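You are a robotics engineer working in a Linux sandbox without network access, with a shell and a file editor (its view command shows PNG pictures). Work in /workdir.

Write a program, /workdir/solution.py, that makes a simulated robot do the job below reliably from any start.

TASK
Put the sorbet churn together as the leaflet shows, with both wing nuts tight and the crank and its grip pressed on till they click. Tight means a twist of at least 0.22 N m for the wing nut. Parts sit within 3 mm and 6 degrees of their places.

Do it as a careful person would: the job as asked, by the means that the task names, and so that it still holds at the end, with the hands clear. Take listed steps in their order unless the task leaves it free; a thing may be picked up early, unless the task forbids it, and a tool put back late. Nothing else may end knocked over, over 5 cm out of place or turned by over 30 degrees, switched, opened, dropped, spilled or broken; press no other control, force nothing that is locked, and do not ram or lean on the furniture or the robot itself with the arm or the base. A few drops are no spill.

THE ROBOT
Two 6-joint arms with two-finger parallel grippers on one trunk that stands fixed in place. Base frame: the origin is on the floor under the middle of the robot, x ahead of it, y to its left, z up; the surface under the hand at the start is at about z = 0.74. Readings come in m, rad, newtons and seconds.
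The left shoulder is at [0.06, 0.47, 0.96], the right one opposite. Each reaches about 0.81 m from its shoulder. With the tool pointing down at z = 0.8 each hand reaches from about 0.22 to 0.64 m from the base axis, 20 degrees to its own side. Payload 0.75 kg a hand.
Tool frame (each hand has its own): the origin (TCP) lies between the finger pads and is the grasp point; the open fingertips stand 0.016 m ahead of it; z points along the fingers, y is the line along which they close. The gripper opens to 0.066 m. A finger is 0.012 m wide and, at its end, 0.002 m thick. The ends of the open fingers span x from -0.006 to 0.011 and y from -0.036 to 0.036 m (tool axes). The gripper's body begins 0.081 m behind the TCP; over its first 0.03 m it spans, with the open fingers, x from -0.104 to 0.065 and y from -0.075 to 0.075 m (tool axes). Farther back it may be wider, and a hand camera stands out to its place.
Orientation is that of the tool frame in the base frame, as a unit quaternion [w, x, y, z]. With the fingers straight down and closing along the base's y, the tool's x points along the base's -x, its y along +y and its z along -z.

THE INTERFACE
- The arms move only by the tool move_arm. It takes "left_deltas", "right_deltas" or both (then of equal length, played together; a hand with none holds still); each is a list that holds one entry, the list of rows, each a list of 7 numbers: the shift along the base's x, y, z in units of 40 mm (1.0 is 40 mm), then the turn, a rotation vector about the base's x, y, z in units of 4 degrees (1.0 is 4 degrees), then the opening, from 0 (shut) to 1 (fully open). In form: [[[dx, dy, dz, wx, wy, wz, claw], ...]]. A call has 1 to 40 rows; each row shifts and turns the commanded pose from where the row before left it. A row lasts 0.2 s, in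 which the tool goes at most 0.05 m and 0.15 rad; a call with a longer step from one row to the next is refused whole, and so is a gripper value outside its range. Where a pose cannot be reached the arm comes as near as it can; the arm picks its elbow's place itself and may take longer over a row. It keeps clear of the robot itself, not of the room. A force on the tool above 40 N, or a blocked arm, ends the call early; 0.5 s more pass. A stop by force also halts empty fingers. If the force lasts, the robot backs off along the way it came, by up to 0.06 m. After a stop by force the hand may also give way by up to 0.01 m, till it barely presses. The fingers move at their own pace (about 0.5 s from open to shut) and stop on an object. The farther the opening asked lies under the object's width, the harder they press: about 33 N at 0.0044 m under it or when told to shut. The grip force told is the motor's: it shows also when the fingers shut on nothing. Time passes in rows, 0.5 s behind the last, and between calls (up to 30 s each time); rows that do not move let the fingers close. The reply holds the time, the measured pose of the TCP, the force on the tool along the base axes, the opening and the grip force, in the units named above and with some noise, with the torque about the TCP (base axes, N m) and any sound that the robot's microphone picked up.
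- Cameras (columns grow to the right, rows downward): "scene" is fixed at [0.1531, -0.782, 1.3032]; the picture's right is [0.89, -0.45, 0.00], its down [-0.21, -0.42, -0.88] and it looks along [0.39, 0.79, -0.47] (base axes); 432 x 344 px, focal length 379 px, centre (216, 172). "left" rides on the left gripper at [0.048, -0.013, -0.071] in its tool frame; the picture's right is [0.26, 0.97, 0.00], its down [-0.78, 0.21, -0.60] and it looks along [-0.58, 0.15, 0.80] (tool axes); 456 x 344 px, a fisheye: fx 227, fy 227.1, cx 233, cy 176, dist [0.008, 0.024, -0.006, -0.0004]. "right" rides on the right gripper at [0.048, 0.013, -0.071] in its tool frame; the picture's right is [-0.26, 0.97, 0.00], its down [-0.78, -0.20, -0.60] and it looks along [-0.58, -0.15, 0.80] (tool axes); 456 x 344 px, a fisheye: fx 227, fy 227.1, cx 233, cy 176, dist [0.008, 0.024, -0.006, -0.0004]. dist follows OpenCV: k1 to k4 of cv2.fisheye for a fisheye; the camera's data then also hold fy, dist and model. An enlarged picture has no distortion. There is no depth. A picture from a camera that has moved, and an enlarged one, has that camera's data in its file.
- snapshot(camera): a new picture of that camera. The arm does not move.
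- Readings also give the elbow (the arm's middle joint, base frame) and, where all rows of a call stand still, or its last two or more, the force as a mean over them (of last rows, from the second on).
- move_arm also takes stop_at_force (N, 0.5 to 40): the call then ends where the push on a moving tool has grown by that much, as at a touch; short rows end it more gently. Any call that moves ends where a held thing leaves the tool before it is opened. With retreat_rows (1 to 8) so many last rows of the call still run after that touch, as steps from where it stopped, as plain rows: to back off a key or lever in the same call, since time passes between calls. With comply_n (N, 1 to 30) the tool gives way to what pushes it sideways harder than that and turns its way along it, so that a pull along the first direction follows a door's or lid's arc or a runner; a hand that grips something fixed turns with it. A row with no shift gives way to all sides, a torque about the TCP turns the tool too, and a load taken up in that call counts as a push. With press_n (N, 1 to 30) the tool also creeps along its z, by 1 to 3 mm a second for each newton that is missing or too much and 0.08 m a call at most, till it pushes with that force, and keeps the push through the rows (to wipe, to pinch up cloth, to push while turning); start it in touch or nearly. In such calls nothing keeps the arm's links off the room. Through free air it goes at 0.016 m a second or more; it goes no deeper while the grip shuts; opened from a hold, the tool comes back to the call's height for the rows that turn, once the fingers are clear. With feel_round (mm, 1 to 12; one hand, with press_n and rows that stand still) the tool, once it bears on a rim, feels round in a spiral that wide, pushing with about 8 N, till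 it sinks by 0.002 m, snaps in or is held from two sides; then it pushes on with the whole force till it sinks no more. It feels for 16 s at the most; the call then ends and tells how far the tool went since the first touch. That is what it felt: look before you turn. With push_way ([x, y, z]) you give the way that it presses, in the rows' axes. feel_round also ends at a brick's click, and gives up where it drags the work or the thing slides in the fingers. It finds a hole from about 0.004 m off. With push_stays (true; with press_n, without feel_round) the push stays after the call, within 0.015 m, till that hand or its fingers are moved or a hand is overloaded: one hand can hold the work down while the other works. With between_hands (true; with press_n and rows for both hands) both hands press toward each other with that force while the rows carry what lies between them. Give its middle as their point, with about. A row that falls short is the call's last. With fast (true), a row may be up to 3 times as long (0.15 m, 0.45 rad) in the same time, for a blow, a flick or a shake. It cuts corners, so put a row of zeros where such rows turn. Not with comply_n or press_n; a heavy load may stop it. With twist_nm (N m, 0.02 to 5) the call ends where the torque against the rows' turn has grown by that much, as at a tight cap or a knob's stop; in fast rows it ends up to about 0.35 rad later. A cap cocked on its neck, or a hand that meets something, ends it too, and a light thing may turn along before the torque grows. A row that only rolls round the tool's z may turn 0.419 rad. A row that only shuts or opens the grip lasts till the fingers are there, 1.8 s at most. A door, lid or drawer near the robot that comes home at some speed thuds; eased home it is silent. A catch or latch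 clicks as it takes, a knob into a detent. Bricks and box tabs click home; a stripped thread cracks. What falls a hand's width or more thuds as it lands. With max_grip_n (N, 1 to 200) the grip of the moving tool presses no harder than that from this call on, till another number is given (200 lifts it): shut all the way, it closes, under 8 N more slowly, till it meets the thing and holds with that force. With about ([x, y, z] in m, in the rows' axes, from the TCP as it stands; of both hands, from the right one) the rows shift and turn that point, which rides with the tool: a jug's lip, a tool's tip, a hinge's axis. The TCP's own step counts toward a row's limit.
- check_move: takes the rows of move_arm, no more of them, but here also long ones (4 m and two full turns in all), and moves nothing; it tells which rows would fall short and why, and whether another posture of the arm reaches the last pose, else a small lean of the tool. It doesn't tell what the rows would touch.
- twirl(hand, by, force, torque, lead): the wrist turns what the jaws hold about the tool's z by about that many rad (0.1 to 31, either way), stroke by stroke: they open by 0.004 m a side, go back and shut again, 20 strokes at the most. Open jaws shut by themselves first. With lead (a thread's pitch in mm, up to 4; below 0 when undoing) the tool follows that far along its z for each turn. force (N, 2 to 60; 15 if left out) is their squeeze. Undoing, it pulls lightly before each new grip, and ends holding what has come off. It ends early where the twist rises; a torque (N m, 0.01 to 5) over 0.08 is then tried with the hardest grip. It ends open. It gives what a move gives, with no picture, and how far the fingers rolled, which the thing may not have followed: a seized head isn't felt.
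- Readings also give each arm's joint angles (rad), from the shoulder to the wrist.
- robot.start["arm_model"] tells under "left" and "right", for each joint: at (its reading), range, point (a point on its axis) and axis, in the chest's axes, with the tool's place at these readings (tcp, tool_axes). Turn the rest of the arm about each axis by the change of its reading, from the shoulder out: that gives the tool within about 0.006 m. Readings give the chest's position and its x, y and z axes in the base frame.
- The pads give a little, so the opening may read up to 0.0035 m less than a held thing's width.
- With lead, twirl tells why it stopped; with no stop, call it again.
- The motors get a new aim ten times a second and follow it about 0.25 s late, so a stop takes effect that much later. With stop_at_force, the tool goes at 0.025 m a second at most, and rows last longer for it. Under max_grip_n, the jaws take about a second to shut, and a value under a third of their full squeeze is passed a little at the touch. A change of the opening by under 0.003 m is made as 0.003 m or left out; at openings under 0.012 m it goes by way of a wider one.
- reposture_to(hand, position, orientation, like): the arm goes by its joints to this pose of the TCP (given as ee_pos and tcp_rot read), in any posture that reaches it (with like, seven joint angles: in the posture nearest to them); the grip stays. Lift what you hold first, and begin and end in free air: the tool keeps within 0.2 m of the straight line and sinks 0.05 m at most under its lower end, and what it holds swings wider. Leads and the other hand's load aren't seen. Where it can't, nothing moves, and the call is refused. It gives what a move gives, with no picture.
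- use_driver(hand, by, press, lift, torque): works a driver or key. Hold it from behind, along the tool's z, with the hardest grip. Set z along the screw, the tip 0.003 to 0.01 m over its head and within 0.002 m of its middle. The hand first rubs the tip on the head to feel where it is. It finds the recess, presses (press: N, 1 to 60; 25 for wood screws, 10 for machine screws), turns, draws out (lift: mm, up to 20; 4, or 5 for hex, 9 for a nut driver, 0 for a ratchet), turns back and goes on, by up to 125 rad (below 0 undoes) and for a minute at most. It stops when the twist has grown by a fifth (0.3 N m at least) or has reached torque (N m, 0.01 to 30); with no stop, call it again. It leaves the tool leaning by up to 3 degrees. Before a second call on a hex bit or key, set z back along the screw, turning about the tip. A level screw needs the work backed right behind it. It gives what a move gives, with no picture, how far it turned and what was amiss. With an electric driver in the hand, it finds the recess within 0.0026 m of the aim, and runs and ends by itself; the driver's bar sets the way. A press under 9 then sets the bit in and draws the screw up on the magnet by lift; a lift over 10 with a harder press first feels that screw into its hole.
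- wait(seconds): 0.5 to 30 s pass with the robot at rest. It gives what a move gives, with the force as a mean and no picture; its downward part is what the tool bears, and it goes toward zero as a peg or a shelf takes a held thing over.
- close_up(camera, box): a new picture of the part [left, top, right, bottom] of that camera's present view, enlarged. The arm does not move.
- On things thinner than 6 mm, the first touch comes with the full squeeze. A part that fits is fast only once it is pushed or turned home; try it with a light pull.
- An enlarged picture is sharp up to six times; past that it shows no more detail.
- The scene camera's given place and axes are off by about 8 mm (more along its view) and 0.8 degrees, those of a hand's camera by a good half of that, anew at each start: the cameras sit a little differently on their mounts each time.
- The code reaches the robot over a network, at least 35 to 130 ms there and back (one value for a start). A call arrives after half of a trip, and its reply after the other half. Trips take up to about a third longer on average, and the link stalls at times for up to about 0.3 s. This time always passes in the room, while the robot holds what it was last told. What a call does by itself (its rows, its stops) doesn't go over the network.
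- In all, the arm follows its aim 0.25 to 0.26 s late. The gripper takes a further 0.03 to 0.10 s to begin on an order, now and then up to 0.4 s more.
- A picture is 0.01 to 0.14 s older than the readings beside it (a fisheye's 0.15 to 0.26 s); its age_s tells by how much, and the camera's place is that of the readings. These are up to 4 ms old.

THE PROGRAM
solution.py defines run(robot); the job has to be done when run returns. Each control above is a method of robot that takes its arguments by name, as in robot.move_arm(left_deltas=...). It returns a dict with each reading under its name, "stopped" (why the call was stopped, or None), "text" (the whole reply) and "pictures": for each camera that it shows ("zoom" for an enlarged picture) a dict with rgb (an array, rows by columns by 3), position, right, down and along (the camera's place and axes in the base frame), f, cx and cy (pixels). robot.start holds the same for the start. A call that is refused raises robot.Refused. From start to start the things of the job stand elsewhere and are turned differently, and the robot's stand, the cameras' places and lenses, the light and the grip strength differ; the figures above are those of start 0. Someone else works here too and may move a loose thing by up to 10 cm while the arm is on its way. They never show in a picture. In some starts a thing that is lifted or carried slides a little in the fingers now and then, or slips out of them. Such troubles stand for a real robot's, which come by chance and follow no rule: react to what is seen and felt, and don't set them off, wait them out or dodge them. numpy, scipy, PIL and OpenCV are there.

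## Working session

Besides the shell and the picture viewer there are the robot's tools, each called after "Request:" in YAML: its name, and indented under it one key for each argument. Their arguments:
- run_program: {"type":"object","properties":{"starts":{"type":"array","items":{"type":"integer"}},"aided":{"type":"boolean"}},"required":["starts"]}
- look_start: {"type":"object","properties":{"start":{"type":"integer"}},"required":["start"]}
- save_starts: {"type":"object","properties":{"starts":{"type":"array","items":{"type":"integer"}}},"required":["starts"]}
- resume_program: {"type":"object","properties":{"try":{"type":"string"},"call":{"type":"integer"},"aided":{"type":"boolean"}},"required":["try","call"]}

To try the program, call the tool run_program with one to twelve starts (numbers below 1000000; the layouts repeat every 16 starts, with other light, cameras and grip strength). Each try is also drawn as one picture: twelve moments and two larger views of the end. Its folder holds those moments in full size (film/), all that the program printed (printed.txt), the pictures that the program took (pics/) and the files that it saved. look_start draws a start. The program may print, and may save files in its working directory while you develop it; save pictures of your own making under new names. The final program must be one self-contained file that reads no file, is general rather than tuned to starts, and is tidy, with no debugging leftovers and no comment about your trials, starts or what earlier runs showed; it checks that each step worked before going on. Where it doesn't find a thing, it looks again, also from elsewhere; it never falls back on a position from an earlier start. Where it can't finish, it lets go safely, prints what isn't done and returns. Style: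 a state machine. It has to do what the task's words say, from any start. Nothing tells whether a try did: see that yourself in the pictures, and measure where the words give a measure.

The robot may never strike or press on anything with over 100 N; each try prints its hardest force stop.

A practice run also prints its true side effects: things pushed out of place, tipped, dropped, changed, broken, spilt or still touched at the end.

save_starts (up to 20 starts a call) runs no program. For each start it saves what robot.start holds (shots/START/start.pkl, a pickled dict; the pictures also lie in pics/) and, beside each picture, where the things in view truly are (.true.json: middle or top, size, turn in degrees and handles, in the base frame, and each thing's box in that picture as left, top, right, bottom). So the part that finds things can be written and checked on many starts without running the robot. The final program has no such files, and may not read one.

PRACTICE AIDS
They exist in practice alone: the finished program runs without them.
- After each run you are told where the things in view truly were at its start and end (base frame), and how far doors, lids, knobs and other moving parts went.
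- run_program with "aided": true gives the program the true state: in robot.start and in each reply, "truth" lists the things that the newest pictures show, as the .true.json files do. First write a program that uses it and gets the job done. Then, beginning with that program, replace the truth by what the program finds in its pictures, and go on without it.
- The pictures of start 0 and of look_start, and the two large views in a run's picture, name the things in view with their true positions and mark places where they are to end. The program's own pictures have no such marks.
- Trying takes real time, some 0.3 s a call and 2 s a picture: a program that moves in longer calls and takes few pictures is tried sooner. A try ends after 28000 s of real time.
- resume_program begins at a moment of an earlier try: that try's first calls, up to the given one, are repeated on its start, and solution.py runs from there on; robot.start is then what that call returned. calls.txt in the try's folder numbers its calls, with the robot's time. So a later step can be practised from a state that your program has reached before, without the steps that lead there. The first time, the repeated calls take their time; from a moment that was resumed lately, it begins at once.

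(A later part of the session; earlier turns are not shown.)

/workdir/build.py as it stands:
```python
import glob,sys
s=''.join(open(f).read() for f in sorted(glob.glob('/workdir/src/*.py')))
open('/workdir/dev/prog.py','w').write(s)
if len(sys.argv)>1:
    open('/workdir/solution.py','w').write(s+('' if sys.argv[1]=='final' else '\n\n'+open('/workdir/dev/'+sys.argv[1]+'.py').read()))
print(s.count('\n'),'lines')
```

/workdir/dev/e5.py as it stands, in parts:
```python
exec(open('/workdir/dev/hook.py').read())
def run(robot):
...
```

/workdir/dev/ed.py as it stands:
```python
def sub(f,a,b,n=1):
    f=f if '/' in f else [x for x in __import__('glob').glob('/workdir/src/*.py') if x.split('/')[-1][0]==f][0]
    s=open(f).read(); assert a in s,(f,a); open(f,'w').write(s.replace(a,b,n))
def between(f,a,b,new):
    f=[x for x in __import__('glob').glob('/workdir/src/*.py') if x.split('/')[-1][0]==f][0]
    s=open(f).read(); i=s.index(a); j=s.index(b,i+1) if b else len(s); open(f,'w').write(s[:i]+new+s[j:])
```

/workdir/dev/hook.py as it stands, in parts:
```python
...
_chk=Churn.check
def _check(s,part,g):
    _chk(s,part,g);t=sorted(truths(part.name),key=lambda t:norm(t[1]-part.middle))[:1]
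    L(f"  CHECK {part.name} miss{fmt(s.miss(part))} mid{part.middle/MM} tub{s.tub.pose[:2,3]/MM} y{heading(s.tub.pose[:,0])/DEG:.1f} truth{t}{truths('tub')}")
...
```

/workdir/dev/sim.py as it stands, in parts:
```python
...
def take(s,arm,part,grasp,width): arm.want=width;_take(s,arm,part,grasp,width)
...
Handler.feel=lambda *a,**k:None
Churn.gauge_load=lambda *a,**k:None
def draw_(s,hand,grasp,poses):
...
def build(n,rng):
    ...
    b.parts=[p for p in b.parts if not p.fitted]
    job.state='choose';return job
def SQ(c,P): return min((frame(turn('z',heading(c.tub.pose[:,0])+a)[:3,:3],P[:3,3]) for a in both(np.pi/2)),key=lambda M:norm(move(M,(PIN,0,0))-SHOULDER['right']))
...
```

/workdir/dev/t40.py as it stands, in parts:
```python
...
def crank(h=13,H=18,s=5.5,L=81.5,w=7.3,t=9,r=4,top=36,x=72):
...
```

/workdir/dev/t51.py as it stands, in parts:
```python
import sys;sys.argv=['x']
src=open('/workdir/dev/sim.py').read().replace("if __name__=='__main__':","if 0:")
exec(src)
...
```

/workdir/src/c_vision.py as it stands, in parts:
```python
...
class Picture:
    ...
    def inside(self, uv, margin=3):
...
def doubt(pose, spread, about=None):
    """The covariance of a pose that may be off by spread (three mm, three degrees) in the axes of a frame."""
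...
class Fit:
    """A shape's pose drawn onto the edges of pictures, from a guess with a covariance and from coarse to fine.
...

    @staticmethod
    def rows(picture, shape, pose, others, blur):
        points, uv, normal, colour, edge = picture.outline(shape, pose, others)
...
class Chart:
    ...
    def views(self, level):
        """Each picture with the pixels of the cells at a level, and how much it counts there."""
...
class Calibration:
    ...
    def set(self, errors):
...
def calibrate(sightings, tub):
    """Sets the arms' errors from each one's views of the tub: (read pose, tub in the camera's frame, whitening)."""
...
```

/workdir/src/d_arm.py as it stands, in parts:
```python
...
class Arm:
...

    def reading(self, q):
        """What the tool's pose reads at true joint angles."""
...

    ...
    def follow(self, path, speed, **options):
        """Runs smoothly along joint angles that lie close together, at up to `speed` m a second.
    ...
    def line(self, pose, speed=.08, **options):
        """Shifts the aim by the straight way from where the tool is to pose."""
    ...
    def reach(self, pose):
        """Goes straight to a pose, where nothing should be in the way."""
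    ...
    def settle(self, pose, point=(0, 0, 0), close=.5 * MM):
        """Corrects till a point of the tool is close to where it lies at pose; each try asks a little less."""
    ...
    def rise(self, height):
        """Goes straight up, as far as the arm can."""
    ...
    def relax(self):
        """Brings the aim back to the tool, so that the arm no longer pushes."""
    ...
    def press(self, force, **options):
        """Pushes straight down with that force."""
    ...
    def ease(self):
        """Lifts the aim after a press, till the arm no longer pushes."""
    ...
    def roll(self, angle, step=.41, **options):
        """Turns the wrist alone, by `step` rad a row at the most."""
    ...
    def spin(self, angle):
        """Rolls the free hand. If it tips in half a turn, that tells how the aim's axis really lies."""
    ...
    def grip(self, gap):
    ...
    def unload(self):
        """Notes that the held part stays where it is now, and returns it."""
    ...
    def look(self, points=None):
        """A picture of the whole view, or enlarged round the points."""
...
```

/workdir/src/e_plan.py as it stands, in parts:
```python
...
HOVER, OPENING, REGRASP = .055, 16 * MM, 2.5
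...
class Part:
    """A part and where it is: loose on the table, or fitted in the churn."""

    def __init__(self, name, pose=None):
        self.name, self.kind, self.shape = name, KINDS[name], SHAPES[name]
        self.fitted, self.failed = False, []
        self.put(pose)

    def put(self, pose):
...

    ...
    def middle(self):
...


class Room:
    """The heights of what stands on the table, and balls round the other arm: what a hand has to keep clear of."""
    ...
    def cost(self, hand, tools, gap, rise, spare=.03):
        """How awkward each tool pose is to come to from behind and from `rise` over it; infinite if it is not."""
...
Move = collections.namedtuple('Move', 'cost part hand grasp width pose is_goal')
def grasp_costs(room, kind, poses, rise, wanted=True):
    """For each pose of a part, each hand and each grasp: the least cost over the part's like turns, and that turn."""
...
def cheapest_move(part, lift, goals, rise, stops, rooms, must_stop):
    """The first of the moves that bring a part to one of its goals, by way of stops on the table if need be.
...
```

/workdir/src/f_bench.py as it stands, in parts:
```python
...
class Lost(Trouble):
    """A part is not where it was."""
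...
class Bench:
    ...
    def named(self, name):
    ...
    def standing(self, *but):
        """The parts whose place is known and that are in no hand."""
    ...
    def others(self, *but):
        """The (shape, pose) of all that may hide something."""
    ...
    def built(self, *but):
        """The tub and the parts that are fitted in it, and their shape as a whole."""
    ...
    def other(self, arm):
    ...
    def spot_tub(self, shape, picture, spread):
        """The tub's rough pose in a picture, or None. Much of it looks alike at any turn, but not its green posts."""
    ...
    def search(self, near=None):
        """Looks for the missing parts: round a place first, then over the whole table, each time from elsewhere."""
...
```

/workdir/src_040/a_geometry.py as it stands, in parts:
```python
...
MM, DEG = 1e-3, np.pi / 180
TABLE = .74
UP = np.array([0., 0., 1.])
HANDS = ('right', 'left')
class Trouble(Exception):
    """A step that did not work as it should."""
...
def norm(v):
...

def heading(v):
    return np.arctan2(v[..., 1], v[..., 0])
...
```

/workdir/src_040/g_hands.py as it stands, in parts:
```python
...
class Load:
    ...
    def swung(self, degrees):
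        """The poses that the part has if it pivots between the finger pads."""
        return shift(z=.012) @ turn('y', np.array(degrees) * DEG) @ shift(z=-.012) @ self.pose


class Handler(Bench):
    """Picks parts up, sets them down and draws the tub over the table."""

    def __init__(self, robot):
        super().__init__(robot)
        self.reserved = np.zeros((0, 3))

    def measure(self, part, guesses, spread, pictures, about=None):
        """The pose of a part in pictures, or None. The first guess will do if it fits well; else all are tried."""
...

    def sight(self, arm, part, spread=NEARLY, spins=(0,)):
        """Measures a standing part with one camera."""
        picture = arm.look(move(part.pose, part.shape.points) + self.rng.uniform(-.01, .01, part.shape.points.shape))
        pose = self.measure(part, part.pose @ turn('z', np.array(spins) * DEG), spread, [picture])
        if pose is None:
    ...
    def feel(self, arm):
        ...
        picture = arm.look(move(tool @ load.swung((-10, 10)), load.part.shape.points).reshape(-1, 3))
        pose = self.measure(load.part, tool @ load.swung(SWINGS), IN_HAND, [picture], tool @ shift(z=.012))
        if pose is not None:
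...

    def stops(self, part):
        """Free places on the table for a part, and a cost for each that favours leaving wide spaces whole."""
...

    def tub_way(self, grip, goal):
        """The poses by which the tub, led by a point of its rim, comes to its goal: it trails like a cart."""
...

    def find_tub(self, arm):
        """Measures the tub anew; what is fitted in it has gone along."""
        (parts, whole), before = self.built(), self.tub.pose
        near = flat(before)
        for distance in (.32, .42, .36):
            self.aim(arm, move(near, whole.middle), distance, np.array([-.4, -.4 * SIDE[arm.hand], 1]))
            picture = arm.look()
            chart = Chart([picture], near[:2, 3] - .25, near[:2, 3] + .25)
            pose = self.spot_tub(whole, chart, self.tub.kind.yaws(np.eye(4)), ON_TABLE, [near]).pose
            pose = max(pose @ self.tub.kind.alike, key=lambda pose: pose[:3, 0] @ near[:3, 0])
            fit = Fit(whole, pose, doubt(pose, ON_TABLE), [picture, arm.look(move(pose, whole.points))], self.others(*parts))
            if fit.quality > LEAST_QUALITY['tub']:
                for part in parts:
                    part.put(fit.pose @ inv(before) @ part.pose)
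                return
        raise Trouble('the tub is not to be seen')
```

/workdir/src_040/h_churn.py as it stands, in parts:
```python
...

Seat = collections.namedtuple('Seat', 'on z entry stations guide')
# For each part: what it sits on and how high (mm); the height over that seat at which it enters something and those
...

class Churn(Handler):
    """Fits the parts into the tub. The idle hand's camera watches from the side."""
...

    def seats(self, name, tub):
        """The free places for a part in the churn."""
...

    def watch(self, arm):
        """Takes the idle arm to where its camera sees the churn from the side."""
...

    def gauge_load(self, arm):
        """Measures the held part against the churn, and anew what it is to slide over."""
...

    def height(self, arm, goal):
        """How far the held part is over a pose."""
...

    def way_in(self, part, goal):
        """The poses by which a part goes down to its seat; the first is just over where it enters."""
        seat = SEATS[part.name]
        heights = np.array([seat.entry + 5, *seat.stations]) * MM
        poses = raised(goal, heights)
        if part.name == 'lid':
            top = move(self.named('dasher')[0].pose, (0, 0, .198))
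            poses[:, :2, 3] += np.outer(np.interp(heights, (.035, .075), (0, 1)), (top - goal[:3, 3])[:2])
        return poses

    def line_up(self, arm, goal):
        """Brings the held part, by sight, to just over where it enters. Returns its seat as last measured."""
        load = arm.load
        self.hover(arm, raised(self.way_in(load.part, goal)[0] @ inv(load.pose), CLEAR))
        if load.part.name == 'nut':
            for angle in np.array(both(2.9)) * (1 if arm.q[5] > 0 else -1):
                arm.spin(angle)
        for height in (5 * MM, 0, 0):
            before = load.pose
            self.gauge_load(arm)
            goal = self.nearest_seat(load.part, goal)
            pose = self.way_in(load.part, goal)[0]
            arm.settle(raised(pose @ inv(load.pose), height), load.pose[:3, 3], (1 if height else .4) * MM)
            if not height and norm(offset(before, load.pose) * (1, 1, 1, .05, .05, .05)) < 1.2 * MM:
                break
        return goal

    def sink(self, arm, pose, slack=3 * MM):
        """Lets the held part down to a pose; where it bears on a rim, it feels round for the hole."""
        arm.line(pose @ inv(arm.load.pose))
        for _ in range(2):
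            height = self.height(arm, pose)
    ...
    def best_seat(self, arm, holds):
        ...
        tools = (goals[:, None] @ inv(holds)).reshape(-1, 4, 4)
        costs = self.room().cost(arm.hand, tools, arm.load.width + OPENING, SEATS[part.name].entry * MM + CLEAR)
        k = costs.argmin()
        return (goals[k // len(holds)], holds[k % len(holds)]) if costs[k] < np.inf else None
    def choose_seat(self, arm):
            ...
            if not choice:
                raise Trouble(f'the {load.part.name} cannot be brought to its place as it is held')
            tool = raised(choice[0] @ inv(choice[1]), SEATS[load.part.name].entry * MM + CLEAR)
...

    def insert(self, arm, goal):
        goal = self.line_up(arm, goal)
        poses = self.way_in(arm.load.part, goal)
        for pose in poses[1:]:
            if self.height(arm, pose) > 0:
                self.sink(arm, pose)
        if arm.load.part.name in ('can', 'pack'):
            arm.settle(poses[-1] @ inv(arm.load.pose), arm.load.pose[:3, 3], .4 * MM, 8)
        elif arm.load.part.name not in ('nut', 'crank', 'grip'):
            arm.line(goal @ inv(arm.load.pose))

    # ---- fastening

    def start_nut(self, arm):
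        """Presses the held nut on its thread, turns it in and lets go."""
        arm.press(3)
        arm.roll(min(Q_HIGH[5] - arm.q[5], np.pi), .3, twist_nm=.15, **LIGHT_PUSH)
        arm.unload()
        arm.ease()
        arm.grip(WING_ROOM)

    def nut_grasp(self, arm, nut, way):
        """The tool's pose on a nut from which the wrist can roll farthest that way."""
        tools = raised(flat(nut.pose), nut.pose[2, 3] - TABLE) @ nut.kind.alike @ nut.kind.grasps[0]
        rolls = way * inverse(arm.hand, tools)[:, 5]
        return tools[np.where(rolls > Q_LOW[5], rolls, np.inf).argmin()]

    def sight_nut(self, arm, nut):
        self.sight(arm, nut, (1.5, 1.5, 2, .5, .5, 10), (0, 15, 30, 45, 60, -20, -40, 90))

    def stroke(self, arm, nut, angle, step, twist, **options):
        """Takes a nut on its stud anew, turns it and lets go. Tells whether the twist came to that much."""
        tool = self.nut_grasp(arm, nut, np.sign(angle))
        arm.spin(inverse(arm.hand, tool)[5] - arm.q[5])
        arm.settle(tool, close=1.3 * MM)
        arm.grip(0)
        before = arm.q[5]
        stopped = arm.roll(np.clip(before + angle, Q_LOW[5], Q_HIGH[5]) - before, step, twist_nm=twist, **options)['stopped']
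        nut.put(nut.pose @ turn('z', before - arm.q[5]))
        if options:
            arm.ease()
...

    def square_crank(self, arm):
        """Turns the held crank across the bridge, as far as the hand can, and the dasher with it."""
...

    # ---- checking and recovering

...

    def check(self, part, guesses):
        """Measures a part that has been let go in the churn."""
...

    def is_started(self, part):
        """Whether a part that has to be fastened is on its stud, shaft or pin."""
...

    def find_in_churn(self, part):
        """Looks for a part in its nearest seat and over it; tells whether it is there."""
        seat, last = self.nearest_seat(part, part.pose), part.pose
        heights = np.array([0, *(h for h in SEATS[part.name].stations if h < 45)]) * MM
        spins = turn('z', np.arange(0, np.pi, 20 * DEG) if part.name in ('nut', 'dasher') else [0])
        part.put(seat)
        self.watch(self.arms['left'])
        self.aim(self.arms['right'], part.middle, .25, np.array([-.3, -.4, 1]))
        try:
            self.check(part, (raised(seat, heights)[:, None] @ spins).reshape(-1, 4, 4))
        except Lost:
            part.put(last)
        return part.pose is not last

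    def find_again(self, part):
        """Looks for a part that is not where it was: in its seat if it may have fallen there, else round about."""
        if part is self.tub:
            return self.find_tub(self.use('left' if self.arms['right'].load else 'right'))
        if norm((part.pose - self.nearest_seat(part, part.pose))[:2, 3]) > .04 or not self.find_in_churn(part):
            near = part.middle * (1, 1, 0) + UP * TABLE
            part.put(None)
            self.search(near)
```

```bash
cd /workdir && cat > dev/p1.py <<'EOF'
exec(open('/workdir/dev/ed.py').read())
sub('a','''def heading(v):''','''def upright(M):
    """The pose that stands upright where M stands."""
    return raised(flat(M), M[2, 3] - TABLE)


def heading(v):''')
sub('d','''    def reading(self, q):''','''    def wrist(self, tool=None):
        """How far the wrist is rolled about the tool's z: now, or at other poses."""
        return SIDE[self.hand] * inverse(self.hand, self.tool if tool is None else tool)[..., 5]

    def reading(self, q):''')
sub('e','''    """A part and where it is: loose on the table, or fitted in the churn."""''','''    """A part and where it is. It is fast once it is screwed or clicked on, and fitted once its step is done."""''')
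sub('e','self.fitted, self.failed = False, []','self.fast, self.fitted, self.failed = False, False, []')
# ---- g
sub('g','''        return shift(z=.012) @ turn('y', np.array(degrees) * DEG) @ shift(z=-.012) @ self.pose
''','''        return shift(z=.012) @ turn('y', np.array(degrees) * DEG) @ shift(z=-.012) @ self.pose

    def guesses(self, tool, swings):
        """Two rounds of poses that the part may have; one that hangs by a round shaft may also have twisted."""
        twists = turn('z', np.array((0, -11, 11) if self.part.kind.swings else (0,)) * DEG)
        poses = (tool @ self.swung(swings))[:, None] @ twists
        return poses[0], poses[1:].reshape(-1, 4, 4)
''')
between('g','    def measure(','    def sight(','''    def measure(self, part, rounds, spread, pictures, about=None, least=None):
        """The pose of a part in pictures, or None. The guesses are tried round by round, till one fits well."""
        fits, least = [], LEAST_QUALITY[part.name] if least is None else least
        for guesses in rounds:
            fits += [Fit(part.shape, guess, doubt(guess, spread, about), pictures, self.others(part)) for guess in guesses]
            best = max(fits, key=lambda fit: fit.quality)
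            if best.quality > least + .1:
                break
        return best.pose if best.quality > least else None

''')
sub('g','spread=NEARLY, spins=(0,)):','spread=NEARLY, spins=()):')
sub('g',"part.pose @ turn('z', np.array(spins) * DEG), spread, [picture])","([part.pose], part.pose @ turn('z', np.array(spins) * DEG)), spread, [picture])")
sub('g','tool @ load.swung(SWINGS), IN_HAND','load.guesses(tool, SWINGS), IN_HAND')
sub('g','''    def stops(self, part):''','''    def lower(self, arm):
        """Lowers the held part straight down till it bears on something, and lets go."""
        for _ in range(5):
            arm.press(3)
        self.release(arm)

    def stops(self, part):''')
sub('g','''    def tub_way(''','''    def ghosts(self):
        """The tub's skin at the places round its goal where it may come to stand."""
        skin = move(self.tub_goal() @ inv(self.tub.pose), self.tub.skin)
        return [skin + (x, y, 0) for x, y in itertools.product(both(.012), repeat=2)]

    def hemmed_in(self):
        """The parts that no hand could take once the tub stands at its goal."""
        room = Room(self.ground, self.ghosts())
        return [part for part in self.standing(self.tub)
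                if grasp_costs(room, part.kind, part.pose[None], HOVER)[0].min() == np.inf]

    def tub_way(''')
between('g','    def find_tub(',None,'''    def find_tub(self, arm):
        """Measures the tub anew; what stands in it has gone along."""
        (built, whole), before = self.built(), self.tub.pose
        riders = [part for part in self.standing() if part in built or self.inside(part)]
        for distance in (.32, .42, .36):
            self.aim(arm, move(flat(before), whole.middle), distance, np.array([-.4, -.4 * SIDE[arm.hand], 1]))
            picture = arm.look()
            pose = self.spot_tub(whole, picture, ON_TABLE)
            if pose is not None:
                fit = Fit(whole, pose, doubt(pose, ON_TABLE), [picture, arm.look(move(pose, whole.points))], self.others(*built))
                if fit.quality > LEAST_QUALITY['tub']:
                    for part in riders:
                        part.put(fit.pose @ inv(before) @ part.pose)
                    return
        raise Trouble('the tub is not to be seen')
''')
# ---- h
between('h',"Seat = collections","class Churn(",'''Seat = collections.namedtuple('Seat', 'on z entry stations steady guide', defaults=((), None))
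# For each part: what it sits on and how high (mm); the height over that seat at which it enters something, those by
# which it goes on down and those at which the hand steadies it; and the loose part over which it slides.
SEATS = {'can': Seat('tub', 18, 130, (118, 98, 55, 25, 14, 8, 3), (3,)),
         'pack': Seat('tub', 18, 130, (115, 96, 55, 20, 9, 3.5), (3.5,)),
         'dasher': Seat('can', 4, 130, (122, 116, 110, 103, 90, 55, 25, 14, 5), (116, 14)),
         'lid': Seat('can', 120, 82, (75, 66, 56, 35, 14, 10, 4), guide='dasher'),
         'bridge': Seat('tub', 172, 48, (40, 32, 29, 20, 10, 3)),
         'bush': Seat('bridge', 2, 48, (41, 32, 23, 13, 4), guide='dasher'),
         'nut': Seat('bridge', 12, 14, (16, 11)),
         'crank': Seat('dasher', 181, 17, (19, 11), guide='dasher'),
         'grip': Seat('crank', 9, 27, (29, 21, 14), guide='crank')}
ROOMY = ('can', 'pack')  # these have room to stand beside their places
CLEAR, RELATIVE = 16 * MM, (3, 3, 3, .4, .4, .8)
WING_ROOM, LOOSE, LOST_MOTION, TIGHT = 52 * MM, 25.5 * MM, 45 * DEG, .34
TOPS = {'crank': (16.5, 13), 'grip': (55, 2)}  # where fingertips press on a part, and how far apart (mm)
LIGHT_PUSH = {'press_n': 3, 'push_way': [0, 0, -1]}


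class Misgrasp(Trouble):
    """A part cannot be brought to its place as it is held."""


''')
between('h','    def seats(','    def watch(','''    def seats(self, part, tub):
        """The free places for a part in the churn."""
        name = part.name
        below = self.base(SEATS[name].on, tub)
        axis = (below if name == 'crank' else upright(below)) @ shift(z=SEATS[name].z * MM)
        spins = turn('z', np.arange(0, 2 * np.pi / len(part.kind.alike) - .01, 15 * DEG))
        if name == 'pack':
            places = axis @ turn('z', np.arange(45, 360, 90) * DEG) @ shift(CAP)
        elif name == 'nut':
            places = np.concatenate([axis @ shift(k * STUD) @ spins for k in both(1)])
        elif name == 'crank':
            places = axis @ turn('z', both(np.pi / 2))
        elif name == 'bridge':
            places = axis[None]
        else:
            places = axis @ shift(PIN * (name == 'grip')) @ spins
        taken = [other.pose for other in self.standing(part) if other.name == name and self.inside(other)]
        return np.array([place for place in places if all(norm((place - other)[:2, 3]) > .04 for other in taken)])

    def like_seats(self, part):
        return (self.seats(part, self.tub.pose)[:, None] @ part.kind.alike).reshape(-1, 4, 4)

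    def nearest_seat(self, part, pose):
        seats = self.like_seats(part)
        return seats[norm(offset(seats, pose[None]) * (1, 1, 1, .05, .05, .05)).argmin()]

    def seated(self, part):
        """The pose of a part if it stands in its nearest seat, turned as it is."""
        return frame(flat(part.pose)[:3, :3], self.nearest_seat(part, part.pose)[:3, 3])

    def likely(self, part):
        """Two rounds of poses that a part in the churn may have: as noted or seated; then higher or turned."""
        seat, leaning = self.seated(part), part.name == 'dasher' and not self.named('lid')[0].fitted
        leans = turn('x', np.array((0, -2.5, 2.5, -4.5, 4.5) if leaning else (0,)) * DEG)
        heights = np.array([0, *(height for height in SEATS[part.name].stations if height < 45)]) * MM
        period = 360 / len(part.kind.alike) if part.name in ('dasher', 'nut', 'crank') else 1
        spins = turn('z', np.arange(0, period, 12) * DEG)
        return [part.pose, *seat @ leans], (raised(seat, heights)[:, None] @ spins).reshape(-1, 4, 4)

    def lift(self, part):
        """How far a part is lifted straight up when it is taken."""
        return SEATS[part.name].entry * MM + CLEAR if self.inside(part) else NECK + .02 if part.kind.swings else HOVER

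    def plan(self, part, early=False):
        """The next move of a part; an early one only takes it out of the tub's way."""
        room = stop_room = goal_room = self.room(part)
        tub = self.tub.pose
        if early:
            tub, stop_room, goal_room = self.tub_goal(), Room(room.heights, self.ghosts()), Room(self.ground, self.ghosts())
        return cheapest_move(part, self.lift(part), self.seats(part, tub), SEATS[part.name].entry * MM + CLEAR,
                             lambda: self.stops(part), (room, stop_room, goal_room), early)

''')
between('h','    def gauge_load(','    def height(','''    def gauge_load(self, arm, spread=(2, 2, 2, 2, 3, 3), swings=SWINGS[:7]):
        """Measures the held part against the churn, and anew what it is to slide over; tells whether it was seen."""
        load, tool = arm.load, arm.tool
        part, guess = load.part, tool @ load.pose
        pictures = self.views(move(guess, part.shape.points), part, guess)
        pose = self.measure(part, load.guesses(tool, swings), spread, pictures, tool)
        if pose is None:
            return False
        load.pose = inv(tool) @ pose
        for guide in self.named(SEATS[part.name].guide):
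            pose = self.measure(guide, self.likely(guide), (.5, .5, .5, 1, 1, 2), pictures,
                                least=0 if guide.name == 'dasher' else None)
            if pose is None:
                raise Lost(guide)
            guide.put(pose)
        return True

''')
between('h','    def way_in(','    def sink(','''    def way_in(self, part, goal):
        """The poses by which a part goes down to its seat. The first is just over where it enters.

        The lid and the bush first follow the dasher's shaft, which may lean, and then draw it to the middle.
        """
        seat = SEATS[part.name]
        poses = raised(goal, np.array([seat.entry + 5, *seat.stations]) * MM)
        if part.name in ('lid', 'bush'):
            shaft = self.named('dasher')[0].pose
            poses[:4, :2, 3] = move(shaft, np.outer(poses[:4, 2, 3] - shaft[2, 3], UP))[:, :2]
        return poses

    def line_up(self, arm, goal):
        """Brings the held part, by sight, to just over where it enters. Returns its seat as last measured."""
        load = arm.load
        self.hover(arm, raised(self.way_in(load.part, goal)[0] @ inv(load.pose), CLEAR))
        if load.part.name == 'nut':
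            for angle in np.array(both(2.9)) * (1 if arm.wrist() > 0 else -1):
                arm.spin(angle)
        for height in (5 * MM, 0, 0):
            before = load.pose
            if not self.gauge_load(arm):
                raise Trouble(f'the {load.part.name} does not sit in the fingers as it should')
            goal = self.nearest_seat(load.part, goal)
            pose = self.way_in(load.part, goal)[0]
            arm.settle(raised(pose @ inv(load.pose), height), load.pose[:3, 3], (1 if height else .5) * MM)
            if not height and norm(offset(before, load.pose) * (1, 1, 1, .05, .05, .05)) < 1.2 * MM:
                break
        return goal

''')
sub('h','''        costs = self.room().cost(arm.hand, tools, arm.load.width + OPENING, SEATS[part.name].entry * MM + CLEAR)
''','''        room, rise = self.room(), SEATS[part.name].entry * MM + CLEAR
        costs = np.minimum(room.cost(arm.hand, tools, arm.load.width + OPENING, rise),
                           3 + room.cost(arm.hand, raised(tools, 6 * MM), arm.load.width + OPENING / 2, rise - 6 * MM, 0))
''')
sub('h',"raise Trouble(f'the {load.part.name} cannot be brought","raise Misgrasp(f'the {load.part.name} cannot be brought")
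between('h','    def insert(','    @staticmethod\n    def click','''    def insert(self, arm, goal):
        """Lines the held part up and lets it down into its seat, or to where its fastening begins."""
        load, seat, goal = arm.load, SEATS[arm.load.part.name], self.line_up(arm, goal)
        for station, pose in zip(seat.stations, self.way_in(load.part, goal)[1:]):
            if self.height(arm, pose) > 0:
                self.sink(arm, pose)
            if station in seat.steady:
                if load.part.name in ROOMY:
                    self.gauge_load(arm, (1.5, 1.5, 1, .3, .3, 2), [0])
                arm.settle(pose @ inv(load.pose), load.pose[:3, 3], .7 * MM)
        if load.part.name in ('dasher', 'lid', 'bridge', 'bush'):
            arm.line(goal @ inv(load.pose))

    # ---- fastening

    @staticmethod
    def start_nut(arm):
        """Presses the held nut on its thread, turns it in and lets go."""
        arm.press(3)
        arm.roll(min(Q_HIGH[5] - arm.wrist(), np.pi), .3, twist_nm=.15, **LIGHT_PUSH)
        arm.unload()
        arm.ease()
        arm.grip(WING_ROOM)

    @staticmethod
    def nut_grasp(arm, nut, way):
        """The tool's pose on a nut from which the wrist can roll farthest that way."""
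        tools = raised(upright(nut.pose), 3 * MM) @ nut.kind.alike @ nut.kind.grasps[0]
        rolls = way * arm.wrist(tools)
        return tools[np.where(rolls > Q_LOW[5], rolls, np.inf).argmin()]

    def sight_nut(self, arm, nut):
        self.sight(arm, nut, (2, 2, 2, .5, .5, 10), range(15, 180, 15))

    def stroke(self, arm, nut, angle, step, twist, pushing=False):
        """Turns a nut on its stud, and tells whether the twist came to that much.

        Unless they are to push it on its thread, the fingers stay loose and drive its wings: so they do not drag the tub.
        """
        tool = self.nut_grasp(arm, nut, np.sign(angle))
        back = arm.wrist(tool) - arm.wrist()
        arm.settle(tool @ turn('z', -back), close=2 * MM)
        arm.spin(back)
        arm.settle(tool, close=1.2 * MM)
        arm.grip(0 if pushing else LOOSE)
        before = arm.wrist()
        angle = np.clip(before + angle, Q_LOW[5], Q_HIGH[5]) - before
        stopped = arm.roll(angle, step, twist_nm=twist, **LIGHT_PUSH if pushing else {})['stopped']
        turned = arm.wrist() - before
        nut.put(nut.pose @ turn('z', (0 if pushing else np.clip(turned, *both(LOST_MOTION))) - turned))
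        if pushing or stopped:
            arm.ease()
        arm.grip(WING_ROOM)
        if pushing or stopped:
            arm.rise(10 * MM)
        self.sight_nut(arm, nut)
        return 'torque' in (stopped or '')

    def screw(self, arm, nut):
        """Runs a nut down, stroke by stroke, and tightens it. One that binds on the way is turned back."""
        if norm(arm.tool[:3, 3] - nut.middle) > .025:
            arm.claw, tool = WING_ROOM / OPEN, self.nut_grasp(arm, nut, 1)
            self.hover(arm, raised(tool, HOVER))
            arm.reach(raised(tool, .025))
        self.sight_nut(arm, nut)
        top = nut.pose[2, 3]
        for count in range(24):
            idle = count > 2 and top - nut.pose[2, 3] < .8 * MM < self.miss(nut)[2] - 3 * MM
            if self.stroke(arm, nut, 6, .3, .12, idle):
                if self.miss(nut)[2] > 4 * MM:
                    for _ in range(2):
                        self.stroke(arm, nut, -6, .3, .5)
                elif self.stroke(arm, nut, 1.95, .05, TIGHT):
                    return
        raise Trouble('the nut does not get tight')

''')
between('h','    def square_crank(','    # ---- checking','''    def askew(self, crank):
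        """The turn that sets the crank across the bridge, with its pin toward the right arm."""
        near = heading(SHOULDER['right'] - crank.pose[:3, 3])
        return wrap(near + wrap(heading(self.tub.pose[:, 1]) - near, np.pi) - heading(crank.pose[:, 0]))

    def square_crank(self, crank):
        """Takes the crank by its hub and turns it across the bridge, as far as a hand can."""
        angle, width = self.askew(crank), crank.kind.widths[0]
        turns = turn('z', np.linspace(0, angle, int(abs(angle) / (4 * DEG)) + 2))
        room, ways = self.room(crank, *self.named('dasher')), []
        for hand, grasp in itertools.product(HANDS, crank.kind.grasps[crank.kind.fitting]):
            tools = upright(crank.pose) @ turns @ grasp
            costs, q = room.cost(hand, tools, width + OPENING, HOVER), inverse(hand, tools)
            done = int(np.cumprod((costs < np.inf) & (abs(np.diff(q, axis=0, prepend=q[:1])).max(1) < .3)).sum())
            if done > 1:
                ways.append((.1 * (len(turns) - done) + costs[:done].max(), hand, grasp, turns[:done]))
        if not ways:
            raise Trouble('no hand can turn the crank')
        _, hand, grasp, turns = min(ways, key=lambda way: way[0])
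        arm = self.use(hand)
        self.take(arm, crank, grasp, width)
        axis = frame(p=move(arm.tool, arm.load.pose[:3, 3]))
        arm.follow(inverse(hand, axis @ turns @ inv(axis) @ arm.tool), .08)
        self.release(arm)
        arm.grip(OPEN)
        self.find_tub(arm)
        self.watch(self.other(arm))

''')
between('h','    def check(','    def is_started(','''    def check(self, part):
        """Measures a part that has been let go in the churn."""
        pictures = self.views(move(part.pose, part.shape.points), part, part.pose)
        tilt = {'pack': .3, 'dasher': 3}.get(part.name, 1.5)
        pose = self.measure(part, self.likely(part), (2, 2, 2, tilt, tilt, 3), pictures)
        if pose is None:
            raise Lost(part)
        part.put(pose)

    def sits(self, part):
        """Whether a part is in its place. The dasher leans till the lid holds it."""
        miss = self.miss(part)
        return (norm(miss[:2]) < (2.3 if part.name in ROOMY else 4) * MM and abs(miss[2]) < 3 * MM
                and norm(miss[3:5]) < (6.5 if part.name == 'dasher' else 4) * DEG
                and (part.name != 'pack' or abs(miss[5]) < 4.5 * DEG))

''')
between('h','    def find_in_churn(',None,'''    def find_in_churn(self, part):
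        """Looks for a part in its nearest seat and over it; tells whether it is there."""
        last = part.pose
        part.put(self.seated(part))
        self.watch(self.arms['left'])
        self.aim(self.arms['right'], part.middle, .25, np.array([-.3, -.4, 1]))
        try:
            self.check(part)
        except Lost:
            part.put(last)
        return part.pose is not last

    def find_again(self, part):
        """Looks for a part that is not where it was: in its seat if it may be there, else round about."""
        if part is self.tub or norm((part.pose - self.seated(part))[:2, 3]) < .04:
            self.find_tub(self.use('left' if self.arms['right'].load else 'right'))
            if part is self.tub or self.find_in_churn(part) or part.fast or part.fitted:
                return
        near = part.middle * (1, 1, 0) + UP * TABLE
        part.put(None)
        self.search(near)
''')
EOF
python3 dev/p1.py && cat > src/i_job.py <<'EOF'


# --------------------------------------------------------------------------------------------------------- job

ORDER = ('can', 'pack', 'dasher', 'lid', 'bridge', 'bush', 'nut', 'crank', 'grip')
FASTENING = {'nut': 'screw', 'crank': 'click', 'grip': 'click'}
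PATIENCE = 8


class Job:
    """The state machine. Each state is a method that returns the name of the next one."""

    def __init__(self, robot):
        self.churn, self.state, self.move = Churn(robot), 'survey', None
        self.trouble, self.mishaps, self.freed, self.turns = None, collections.Counter(), set(), 0

    @property
    def arm(self):
        return self.churn.arms[self.move.hand]

    @property
    def part(self):
        return self.move and self.move.part

    def step(self):
        try:
            self.state = getattr(self, self.state)()
        except (Trouble, ValueError) as trouble:
            print(f'{self.state}: {trouble}')
            self.trouble = trouble
            self.mishaps[self.part] += 1
            self.state = 'recover' if self.mishaps[self.part] < PATIENCE else 'finish'

    def survey(self):
        self.churn.survey(self.churn.calibrate())
        return 'choose'

    def choose(self):
        """Picks the next step of the leaflet."""
        churn = self.churn
        churn.search()
        if not any(churn.inside(part) for part in churn.standing()) and not churn.tub_is_handy():
            return 'draw_tub'
        churn.reserved = np.zeros((0, 3))
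        for name in ORDER:
            parts = [part for part in churn.named(name) if not part.fitted]
            for part in parts:
                if part.fast and name == 'crank' and abs(churn.askew(part)) > 3.5 * DEG and self.turns < 4:
                    return 'square'
                if part.fast or name not in FASTENING and churn.sits(part):
                    part.fitted = True
                    return 'choose'
                if name in FASTENING and churn.is_started(part) and (name == 'nut' or self.mishaps[part] % 3 < 2):
                    self.move = Move(0, part, 'right', None, None, part.pose, True)
                    return 'screw' if name == 'nut' else 'push_home'
            if parts:
                return self.begin([churn.plan(part) for part in parts])
        return 'finish'

    def begin(self, moves):
        self.move = min(moves, key=lambda move: move.cost)
        if self.move.cost == np.inf:
            raise Trouble(f'no hand can move the {self.part.name}')
        return 'pick'

    def draw_tub(self):
        """Draws the tub nearer; first moves what stands in its way, and what it would hem in."""
        churn = self.churn
        plan = churn.plan_draw()
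        churn.reserve(*plan[1:])
        parts = churn.in_the_way()
        if parts:
            wide = [part for part in parts if part.name in ('can', 'lid')]
            moves = [churn.plan(part, early=True) for part in wide]
            if all(move.cost == np.inf for move in moves):
                moves += [churn.plan(part, early=True) for part in parts if part not in wide]
            return self.begin(moves)
        for part in [part for part in churn.hemmed_in() if part not in self.freed]:
            self.freed.add(part)
            way = churn.plan(part, early=True)
            if way.cost < np.inf:
                return self.begin([way])
        churn.draw(*plan)
        return 'choose'

    def pick(self):
        arm = self.churn.use(self.move.hand, self.part.middle)
        self.churn.pick(arm, self.part, self.move.grasp, self.move.width, self.churn.lift(self.part))
        return 'insert' if self.move.is_goal else 'set_down'

    def set_down(self):
        self.churn.set_down(self.churn.use(self.move.hand, self.move.pose[:3, 3]), self.move.pose)
        return 'choose'

    def insert(self):
        self.churn.insert(self.arm, self.churn.choose_seat(self.arm))
        return FASTENING.get(self.part.name, 'let_go')

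    def screw(self):
        churn, nut = self.churn, self.part
        if self.arm.load:
            churn.start_nut(self.arm)
        churn.screw(self.arm, nut)
        nut.fast = True
        nut.put(churn.seated(nut))
        self.arm.rise(HOVER)
        self.arm.grip(OPEN)
        churn.find_tub(self.arm)
        return 'choose'

    def click(self):
        churn, part, arm = self.churn, self.part, self.arm
        part.fast = churn.click(arm)
        if not part.fast and churn.height(arm, churn.nearest_seat(part, arm.tool @ arm.load.pose)) < -6 * MM:
            raise Trouble(f'the {part.name} has missed its seat')
        return 'let_go'

    def push_home(self):
        self.part.fast = self.churn.push_home(self.part)
        if not self.part.fast:
            raise Trouble(f'the {self.part.name} does not click')
        return 'check'

    def square(self):
        self.turns += 1
        self.churn.square_crank(self.part)
        return 'check'

    def let_go(self):
        self.churn.release(self.arm)
        self.arm.grip(OPEN)
        return 'check'

    def check(self):
        self.churn.check(self.part)
        if not self.churn.sits(self.part):
            raise Trouble(f'the {self.part.name} is beside its place')
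        return 'choose'

    def recover(self):
        """Frees the hands, and finds out where things are."""
        churn, part = self.churn, self.part
        for arm in churn.arms.values():
            if arm.load and (arm.load.part is churn.tub or arm.load.part.fast):
                self.trouble = Lost(arm.unload())
                arm.relax()
            elif arm.load and not arm.load.fills(arm.gap):
                self.trouble = Lost(arm.unload())
            churn.back_out(arm)
        if not churn.surveyed:
            return 'survey'
        if isinstance(self.trouble, Lost):
            churn.find_again(self.trouble.part)
        elif part in churn.standing() and part.name in FASTENING and churn.inside(part):
            churn.find_again(part)
        if not (part and self.arm.load):
            return 'choose'
        churn.feel(self.arm)
        again = self.move.is_goal and self.mishaps[part] % 3 and not isinstance(self.trouble, Misgrasp)
        return 'insert' if again else 'put_back'

    def put_back(self):
        self.churn.put_back(self.churn.use(self.move.hand))
        return 'choose'

    def finish(self):
        """Sets down what a hand still holds, takes the hands clear and tells what is not done."""
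        churn = self.churn
        for arm in sorted(churn.arms.values(), key=lambda arm: not arm.load):
            if arm.load and (arm.load.part is churn.tub or arm.load.part.fast or not arm.load.fills(arm.gap)):
                arm.unload()
            for action in (churn.back_out, churn.put_back, churn.lower, churn.park):
                try:
                    if arm.load or action in (churn.back_out, churn.park):
                        action(arm)
                except (Trouble, ValueError) as trouble:
                    print(f'finish: {trouble}')
        undone = [part.name for name in ORDER for part in churn.named(name) if not part.fitted]
        print('Not fitted: ' + ', '.join(undone) if undone else 'The churn is put together.')


def run(robot):
    job = Job(robot)
    while job.state:
        job.step()
EOF
exec 2>&1; python3 - <<'EOF'
exec(open('/workdir/dev/ed.py').read())
sub('/workdir/dev/hook.py','''def _check(s,part,g):
    _chk(s,part,g)''','''def _check(s,part):
    _chk(s,part)''')
sub('/workdir/dev/sim.py',"Churn.gauge_load=lambda *a,**k:None","Churn.gauge_load=lambda *a,**k:True")
sub('/workdir/dev/sim.py',"job.state='choose';return job","b.surveyed=True;job.state='choose';return job")
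EOF
python3 build.py; cat dev/simall.sh; nproc; time sh dev/simall.sh
```

```text
2297 lines
cd /workdir; o=${1:-0}
(python3 dev/sim.py $(seq $o $((o+7))) > v/s1.txt 2>&1 &  python3 dev/sim.py $(seq $((o+8)) $((o+15))) > v/s2.txt 2>&1; wait); cat v/s1.txt v/s2.txt | cut -c1-330
2
0 28s caR0_0 liR15_15 paR0_0 paR20_20 drawl40e0.86 caR0>0 paR0>0 paR0>0 paL30>30 paR40>40 daL1>90 liR5>5 brL35>35 buR10>10 nuR0>0 nuR20_20 nuR0>0 crR0_0 crR40_50 crR5>5 grR27>60
1 27s caR0_0 liR25_25 paR0_0 paR20_20 paL0_0 drawl40e0.89 caR0>0 paR0>0 paR0>0 paR30>30 paR30_30 paR20>20 daL1>90 liR25>25 brL35>35 buR10>10 nuR0>0 nuR20_20 nuR0>0 crR5>5 grR3_3 grR47>40
2 38s caR0_0 paR0_0 paR0_0 paR10_10 drawl40e1.13 caR0>0 paR0>0 paR0>0 paR20>20 paL20>20 daL1>90 liR10>10 brL30>30 buR0>0 nuR0>0 nuR0_0 nuR0>0 crR30_60 crR0>0 grR3_3 grR47>40
3 26s caR0_0 paR0_0 drawr40e1.22 caR0>0 paR0>0 paR0>0 paR20>20 paL30>30 daL1>90 liR5>5 brL30>30 buR20>20 nuR0>0 nuR0>0 crR0_0 crR45_45 crR0>0 grR35_10 grR47>40
4 9s caR0_0 liR0_0 paR20_20 !!draw_tub Trouble('no hand can move the nut')
5 26s caR10_10 paR10_10 paL0_0 drawl40e0.84 caR10>10 paR0>0 paR0>0 paR20>20 paL10_10 paR30>30 daL1>90 liR35>35 brL35>35 buR10>10 nuR0>0 nuR50_50 nuR0>0 crR5>5 grR42>45
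6 15s caR0_0 liR5_5 paR0_0 paR0_0 drawr40e1.26 caR0>0 paR0>0 paR0>0 paR20>20 paR30>30 daL1>90 liR5>5 brL30>30 buR0>0 nuR0>0 nuR0>0 crR0>0 grR47>40
7 21s paR0_0 paR10_10 drawr40e1.20 caR0>0 paR0>0 paR0>0 paR20>20 paR20>20 daL1>90 liR0>0 brL30>30 buR0>0 nuR0>0 nuR0>0 crR45_45 crR0>0 grR42>45
8 15s caR0_0 paR0_0 paL0_0 drawr40e1.18 caR0>0 paR0>0 paR0>0 paR20>20 paL30>30 daL1>90 liR5>5 brL30>30 buR0>0 nuR0>0 nuR0>0 crR0>0 grR47>40
9 29s caR0_0 liR5_5 paR10_10 paL0_0 drawl36e0.78 caR0>0 paR0>0 paR0>0 paR20>20 paL20>20 daL1>90 liR5>5 brL25>25 buR0>0 nuR0>0 nuR0>0 crR0_0 crR45_45 crR0>0 grR42>45
10 17s caR0_0 paR0_0 paR10_10 drawr16e0.86 drawr40e1.21 caR0>0 paR0>0 paR0>0 paR20>20 paR20>20 daL1>90 liR15>15 brL30>30 buR0>0 nuR0>0 nuR20_20 nuR0>0 crR0>0 grR37>50
11 21s paR0_0 paR0_0 drawr40e1.17 caR0>0 paR0>0 paR0>0 paR20>20 paR20>20 daL1>90 liR10>10 brL30>30 buR10>10 nuR0>0 nuR0>0 crR0>0 grR27>60
12 9s caR0_0 liR5_5 paR0_0 !!draw_tub Trouble('no hand can move the nut')
13 32s caR0_0 paR0_0 paR20_20 paL0_0 liR40_40 drawl35e0.76 drawr40e1.63 caR0>0 paR0>0 paR0>0 paR20>20 paL0_0 paR20>20 daL1>90 liR0>0 brL30>30 buR15>15 nuR0>0 nuR0>0 crR15>15 grR52>35
14 31s caR0_0 paR0_0 paR0_0 drawr40e1.22 caR0>0 paR0>0 paR0>0 paR20>20 paR20>20 daL1>90 liR0>0 brL30>30 buR5>5 nuR0>0 nuR0>0 crR5_5 crR45_45 crR0>0 grR37>50
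15 29s caR0_0 drawr40e1.25 caR0>0 paR0>0 paR0>0 paR20>20 paR40>40 daL1>90 liR0>0 brL30>30 buR0>0 nuR0>0 nuR0>0 crR0_0 crR45_45 crR0>0 grR10_10 grR47>40

real	3m17.913s
user	6m10.312s
sys	0m7.044s
```

```bash
cd /workdir && cat > dev/t57.py <<'EOF'
exec(open('/workdir/dev/sim.py').read().split("if __name__")[0])
for n in (4,12):
    job=build(n,np.random.default_rng(n));LOG=[]
    try:
        for _ in range(150):
            job.state=getattr(job,job.state)()
    except Trouble as e:
        c=job.churn;p=job.part;print(n,e,p.pose[:3,3]/MM,'tub',c.tub.pose[:3,3]/MM,heading(c.tub.pose[:,0])/DEG,'goal',c.tub_goal()[:3,3]/MM,heading(c.tub_goal()[:,0])/DEG)
        print([(q.name,q.pose[:2,3]/MM) for q in c.in_the_way()])
        t=grasp_costs(c.room(p),p.kind,p.pose[None],c.lift(p))[0];print('take',t.min(-1))
        print('tub alone',grasp_costs(Room(c.ground,[c.tub.skin]),p.kind,p.pose[None],c.lift(p))[0].min(-1))
        print('ghost',grasp_costs(Room(c.ground,c.ghosts()),p.kind,p.pose[None],c.lift(p))[0].min(-1))
        r=Room(c.ground,c.ghosts());s=c.seats(p,c.tub_goal());print('seat',grasp_costs(r,p.kind,s,.03,p.kind.fitting)[0].min())
        print('stops',len(c.stops(p)[0]))
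        print([(q.name,q.pose[:2,3]/MM) for q in c.standing() if norm((q.pose-p.pose)[:2,3])<.25])
EOF
python3 dev/t57.py
```

```text
4 no hand can move the nut [ 294. -171.  740.] tub [496.  68. 740.] -83.0 goal [380.  -85.8 740. ] -39.79181949955724
[('nut', array([ 294., -171.]))]
take [[0.  1.3]]
tub alone [[0.  1.3]]
ghost [[inf inf]]
seat inf
stops 512
[('pack', array([ 415.3, -238.3])), ('can', array([ 522., -246.])), ('crank', array([ 480.4, -331.7])), ('grip', array([ 318.9, -322.4])), ('bush', array([ 382., -369.])), ('nut', array([ 294., -171.])), ('nut', array([ 313., -259.]))]
12 no hand can move the nut [250. -87. 740.] tub [448.  64. 740.] -89.0 goal [380.  -85.8 740. ] -39.7918194995572
[('nut', array([250., -87.]))]
take [[0.  0.1]]
tub alone [[0.  0.1]]
ghost [[inf inf]]
seat inf
stops 569
[('tub', array([448.,  64.])), ('pack', array([ 278.9, -276.7])), ('pack', array([256. , 147.4])), ('nut', array([250., -87.]))]
```

```bash
cd /workdir && python3 - <<'EOF'
exec(open('/workdir/dev/ed.py').read())
sub('g','''    def ghosts(self):
        """The tub's skin at the places round its goal where it may come to stand."""
        skin = move(self.tub_goal() @ inv(self.tub.pose), self.tub.skin)
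        return [skin + (x, y, 0) for x, y in itertools.product(both(.012), repeat=2)]
''','''    def ghosts(self, slack=.012):
        """The tub's skin at the places round its goal where it may come to stand."""
        skin = move(self.tub_goal() @ inv(self.tub.pose), self.tub.skin)
        return [skin + (x, y, 0) for x, y in itertools.product(both(slack), repeat=2)]
''')
sub('h','Room(self.ground, self.ghosts())','Room(self.ground, self.ghosts(0))')
EOF
python3 build.py; (python3 dev/sim.py 4 > v/s1.txt 2>&1 & python3 dev/sim.py 12 > v/s2.txt 2>&1; wait); cat v/s1.txt v/s2.txt; ls runs/040_start3/pics | head -20; cat runs/040_start3/pics/$(ls runs/040_start3/pics | grep json | sed -n 5p) | head -c 600; head -32 runs/040_start3/log.txt | cut -c1-200
```

```text
2297 lines
4 23s caR0_0 liR0_0 nuR0_0 paR20_20 drawl40e1.06 caR0>0 paR0>0 paR0>0 paR20>20 paL0_0 paR20>20 daL1>90 liR0>0 brL30>30 buR0>0 nuR0>0 nuR0>0 crR0>0 grR6_6 grR42>45
12 28s caR0_0 liR5_5 paR0_0 nuR0_0 drawr40e1.11 caR0>0 paR0>0 paR0>0 paR20>20 paL0_0 paR20>20 daL1>90 liR5>5 brL30>30 buR0>0 nuR0>0 nuR0>0 crR0_0 crR45_45 crR0>0 grR42>45
000_left.json
000_left.png
000_right.json
000_right.png
000_scene.json
000_scene.png
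005_right.json
005_right.png
006_zoom.json
006_zoom.png
010_right.json
010_right.png
013_right.json
013_right.png
017_right.json
017_right.png
018_zoom.json
018_zoom.png
022_right.json
022_right.png
{"position": [0.3282, -0.1309, 1.1787], "right": [0.0913, 0.9152, 0.3924], "down": [0.6823, -0.3445, 0.6448], "along": [0.7253, 0.2089, -0.656], "f": 513.8, "cx": 240.0, "cy": 402.8, "age_s": 0.24}== survey #0 cpu1
#1 t5 move l  n22 d[-141.8  582.2  106.5] p[ 200.7  680.7 1144.4] F[6.3, 7.3, 5.5] T0.0 q0.01 gap66.0 
#2 t7 move r  n6 d[28.2 99.  82.6] p[ 389.1 -112.5 1119.2] F[-9.6, -9.1, -6.6] T-0.03 q0.64 gap66.0 
  fit1 #4 tub q0.35 n287 d[-1.5  6.  -1.6  2.9  0.4  5.9] sd[1.  1.1 1.1 0.5 0.3 0.5] at[556.5 -12.  738.4] y56.5
  fit2 #4 tub q0.34 n298 d[-6.   4.   0.7  2.5  1.8 -0.5] sd[1.1 1.  1.  0.4 0.3 0.5] at[552.  -14.  740.7] y140.1
  fit3 #5 tub q0.37 n693 d[-8.2 -2.2  5.4 -0.2  2.1 -1.4] sd[0.3 0.3 0.4 0.2 0.1 0.2] at[548.4 -14.2 743.8] y55.1
#6 t14 move r  n18 d[ 70.5  20.9 -64.8] p[ 459.5  -90.4 1057.7] F[1.2, 1.5, 4.8] T0.0 q2.67 gap66.0 
  fit4 #8 tub q0.33 n277 d[12.3  6.4 -7.1  3.  -4.9  2. ] sd[0.7 1.1 0.7 0.6 0.3 0.4] at[565.7  -8.4 732.9] y53.1
  fit5 #8 tub q0.35 n300 d[ 4.6  1.9 -3.8  1.4 -2.   1.8] sd[0.8 1.1 0.6 0.5 0.3 0.4] at[558.  -12.9 736.2] y142.8
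#9 t17 move r  n8 d[  7.7 -96.8 -17.8] p[ 467.5 -185.4 1030.9] F[11.5, 5.5, -1.8] T0.23 q1.83 gap66.0 
  fit6 #11 tub q0.29 n330 d[ 8.5  9.  -9.  -1.  -3.4 -1.4] sd[0.6 1.  0.8 0.3 0.3 0.3] at[563.9 -13.8 731. ] y61.7
  fit7 #11 tub q0.33 n352 d[ 2.4  1.4 -2.5  0.5 -0.6 -1.6] sd[0.7 0.8 0.6 0.3 0.3 0.3] at[557.9 -21.4 737.5] y151.4
#12 t23 move r  n20 d[ 9.4 75.2 23.6] p[ 476.  -112.9 1059.3] F[-12.8, -8.3, -5.6] T-0.09 q0.56 gap66.0 
  fit8 #14 tub q0.38 n321 d[ 0.4  1.1 -2.   0.8 -0.   0.7] sd[0.7 0.8 0.6 0.3 0.3 0.4] at[549.8 -11.7 738. ] y57.7
  fit9 #14 tub q0.34 n366 d[ 1.2  0.4 -2.2  0.4 -0.4  1. ] sd[0.6 0.7 0.6 0.3 0.3 0.4] at[550.6 -12.4 737.8] y148.0
  fit10 #15 tub q0.36 n692 d[-2.2 -2.4  2.1 -0.7  0.6 -0.4] sd[0.3 0.4 0.3 0.2 0.1 0.2] at[547.6 -14.1 740.1] y57.3
#16 t29 move r  n18 d[-47.  -16.3 -14.8] p[ 431.3 -127.9 1037.4] F[7.5, 6.0, -1.5] T0.04 q-1.06 gap66.0 
  fit11 #18 tub q0.30 n341 d[ 6.5  7.8 -5.4  1.5 -1.9 -0.9] sd[0.7 0.8 0.6 0.3 0.3 0.3] at[581.5 -37.6 734.6] y59.5
  fit12 #18 tub q0.33 n381 d[ 3.   5.4 -3.6  1.3 -0.9 -3.7] sd[0.7 0.8 0.6 0.3 0.2 0.4] at[578.1 -40.  736.4] y146.7
#19 t33 move r  n11 d[-23.2 128.2  -7.1] p[ 404.5    1.  1037.5] F[-9.7, -21.1, -6.5] T0.22 q-1.63 gap66.0 
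  fit13 #21 tub q0.35 n345 d[ 0.6 -0.2 -2.4  0.7 -0.6 -3. ] sd[0.8 0.7 0.7 0.4 0.3 0.5] at[577.6 -41.6 737.6] y45.4
  fit14 #21 tub q0.37 n302 d[ 2.5 -0.  -3.2  0.8 -1.3  0.8] sd[0.8 0.8 0.7 0.4 0.3 0.4] at[579.5 -41.5 736.8] y139.2
#22 t38 move r  n13 d[ -6.9 -95.8 -18. ] p[ 398.6  -93.6 1013.5] F[6.5, 11.1, -0.1] T-0.28 q-2.40 gap66.0 
  fit15 #24 tub q0.35 n327 d[ 1.2  1.  -3.5  0.8  0.5  0.4] sd[0.8 0.7 0.7 0.3 0.2 0.4] at[572.2 -42.4 736.5] y48.7
  fit16 #24 tub q0.35 n339 d[ 1.1  0.7 -3.5  0.6  0.5 -0.1] sd[0.8 0.7 0.6 0.3 0.2 0.4] at[572.1 -42.8 736.5] y138.2
#25 t41 move r  n8 d[52.2 11.3 36.5] p[ 449.3  -83.9 1054.7] F[-8.1, -9.3, -4.7] T0.01 q-2.83 gap66.0 
  fit17 #27 tub q0.35 n259 d[13.7  3.7 -8.   1.4 -5.5  2.1] sd[0.8 1.  0.7 0.5 0.4 0.4] at[590.8 -39.8 732. ] y50.6
  fit18 #27 tub q0.32 n297 d[12.   5.4 -8.   2.5 -4.7  1.9] sd[0.8 0.8 0.6 0.4 0.4 0.3] at[589. -38. 732.] y140.1
  fit19 #28 tub q0.30 n574 d[-2.   1.2 -0.7  0.4  0.6 -0.7] sd[0.4 0.5 0.3 0.3 0.2 0.2] at[588.7 -38.6 731.3] y49.8
  TROUBLE survey the right arm could not be calibrated
== recover #28 cpu5
== survey #28 cpu5
```

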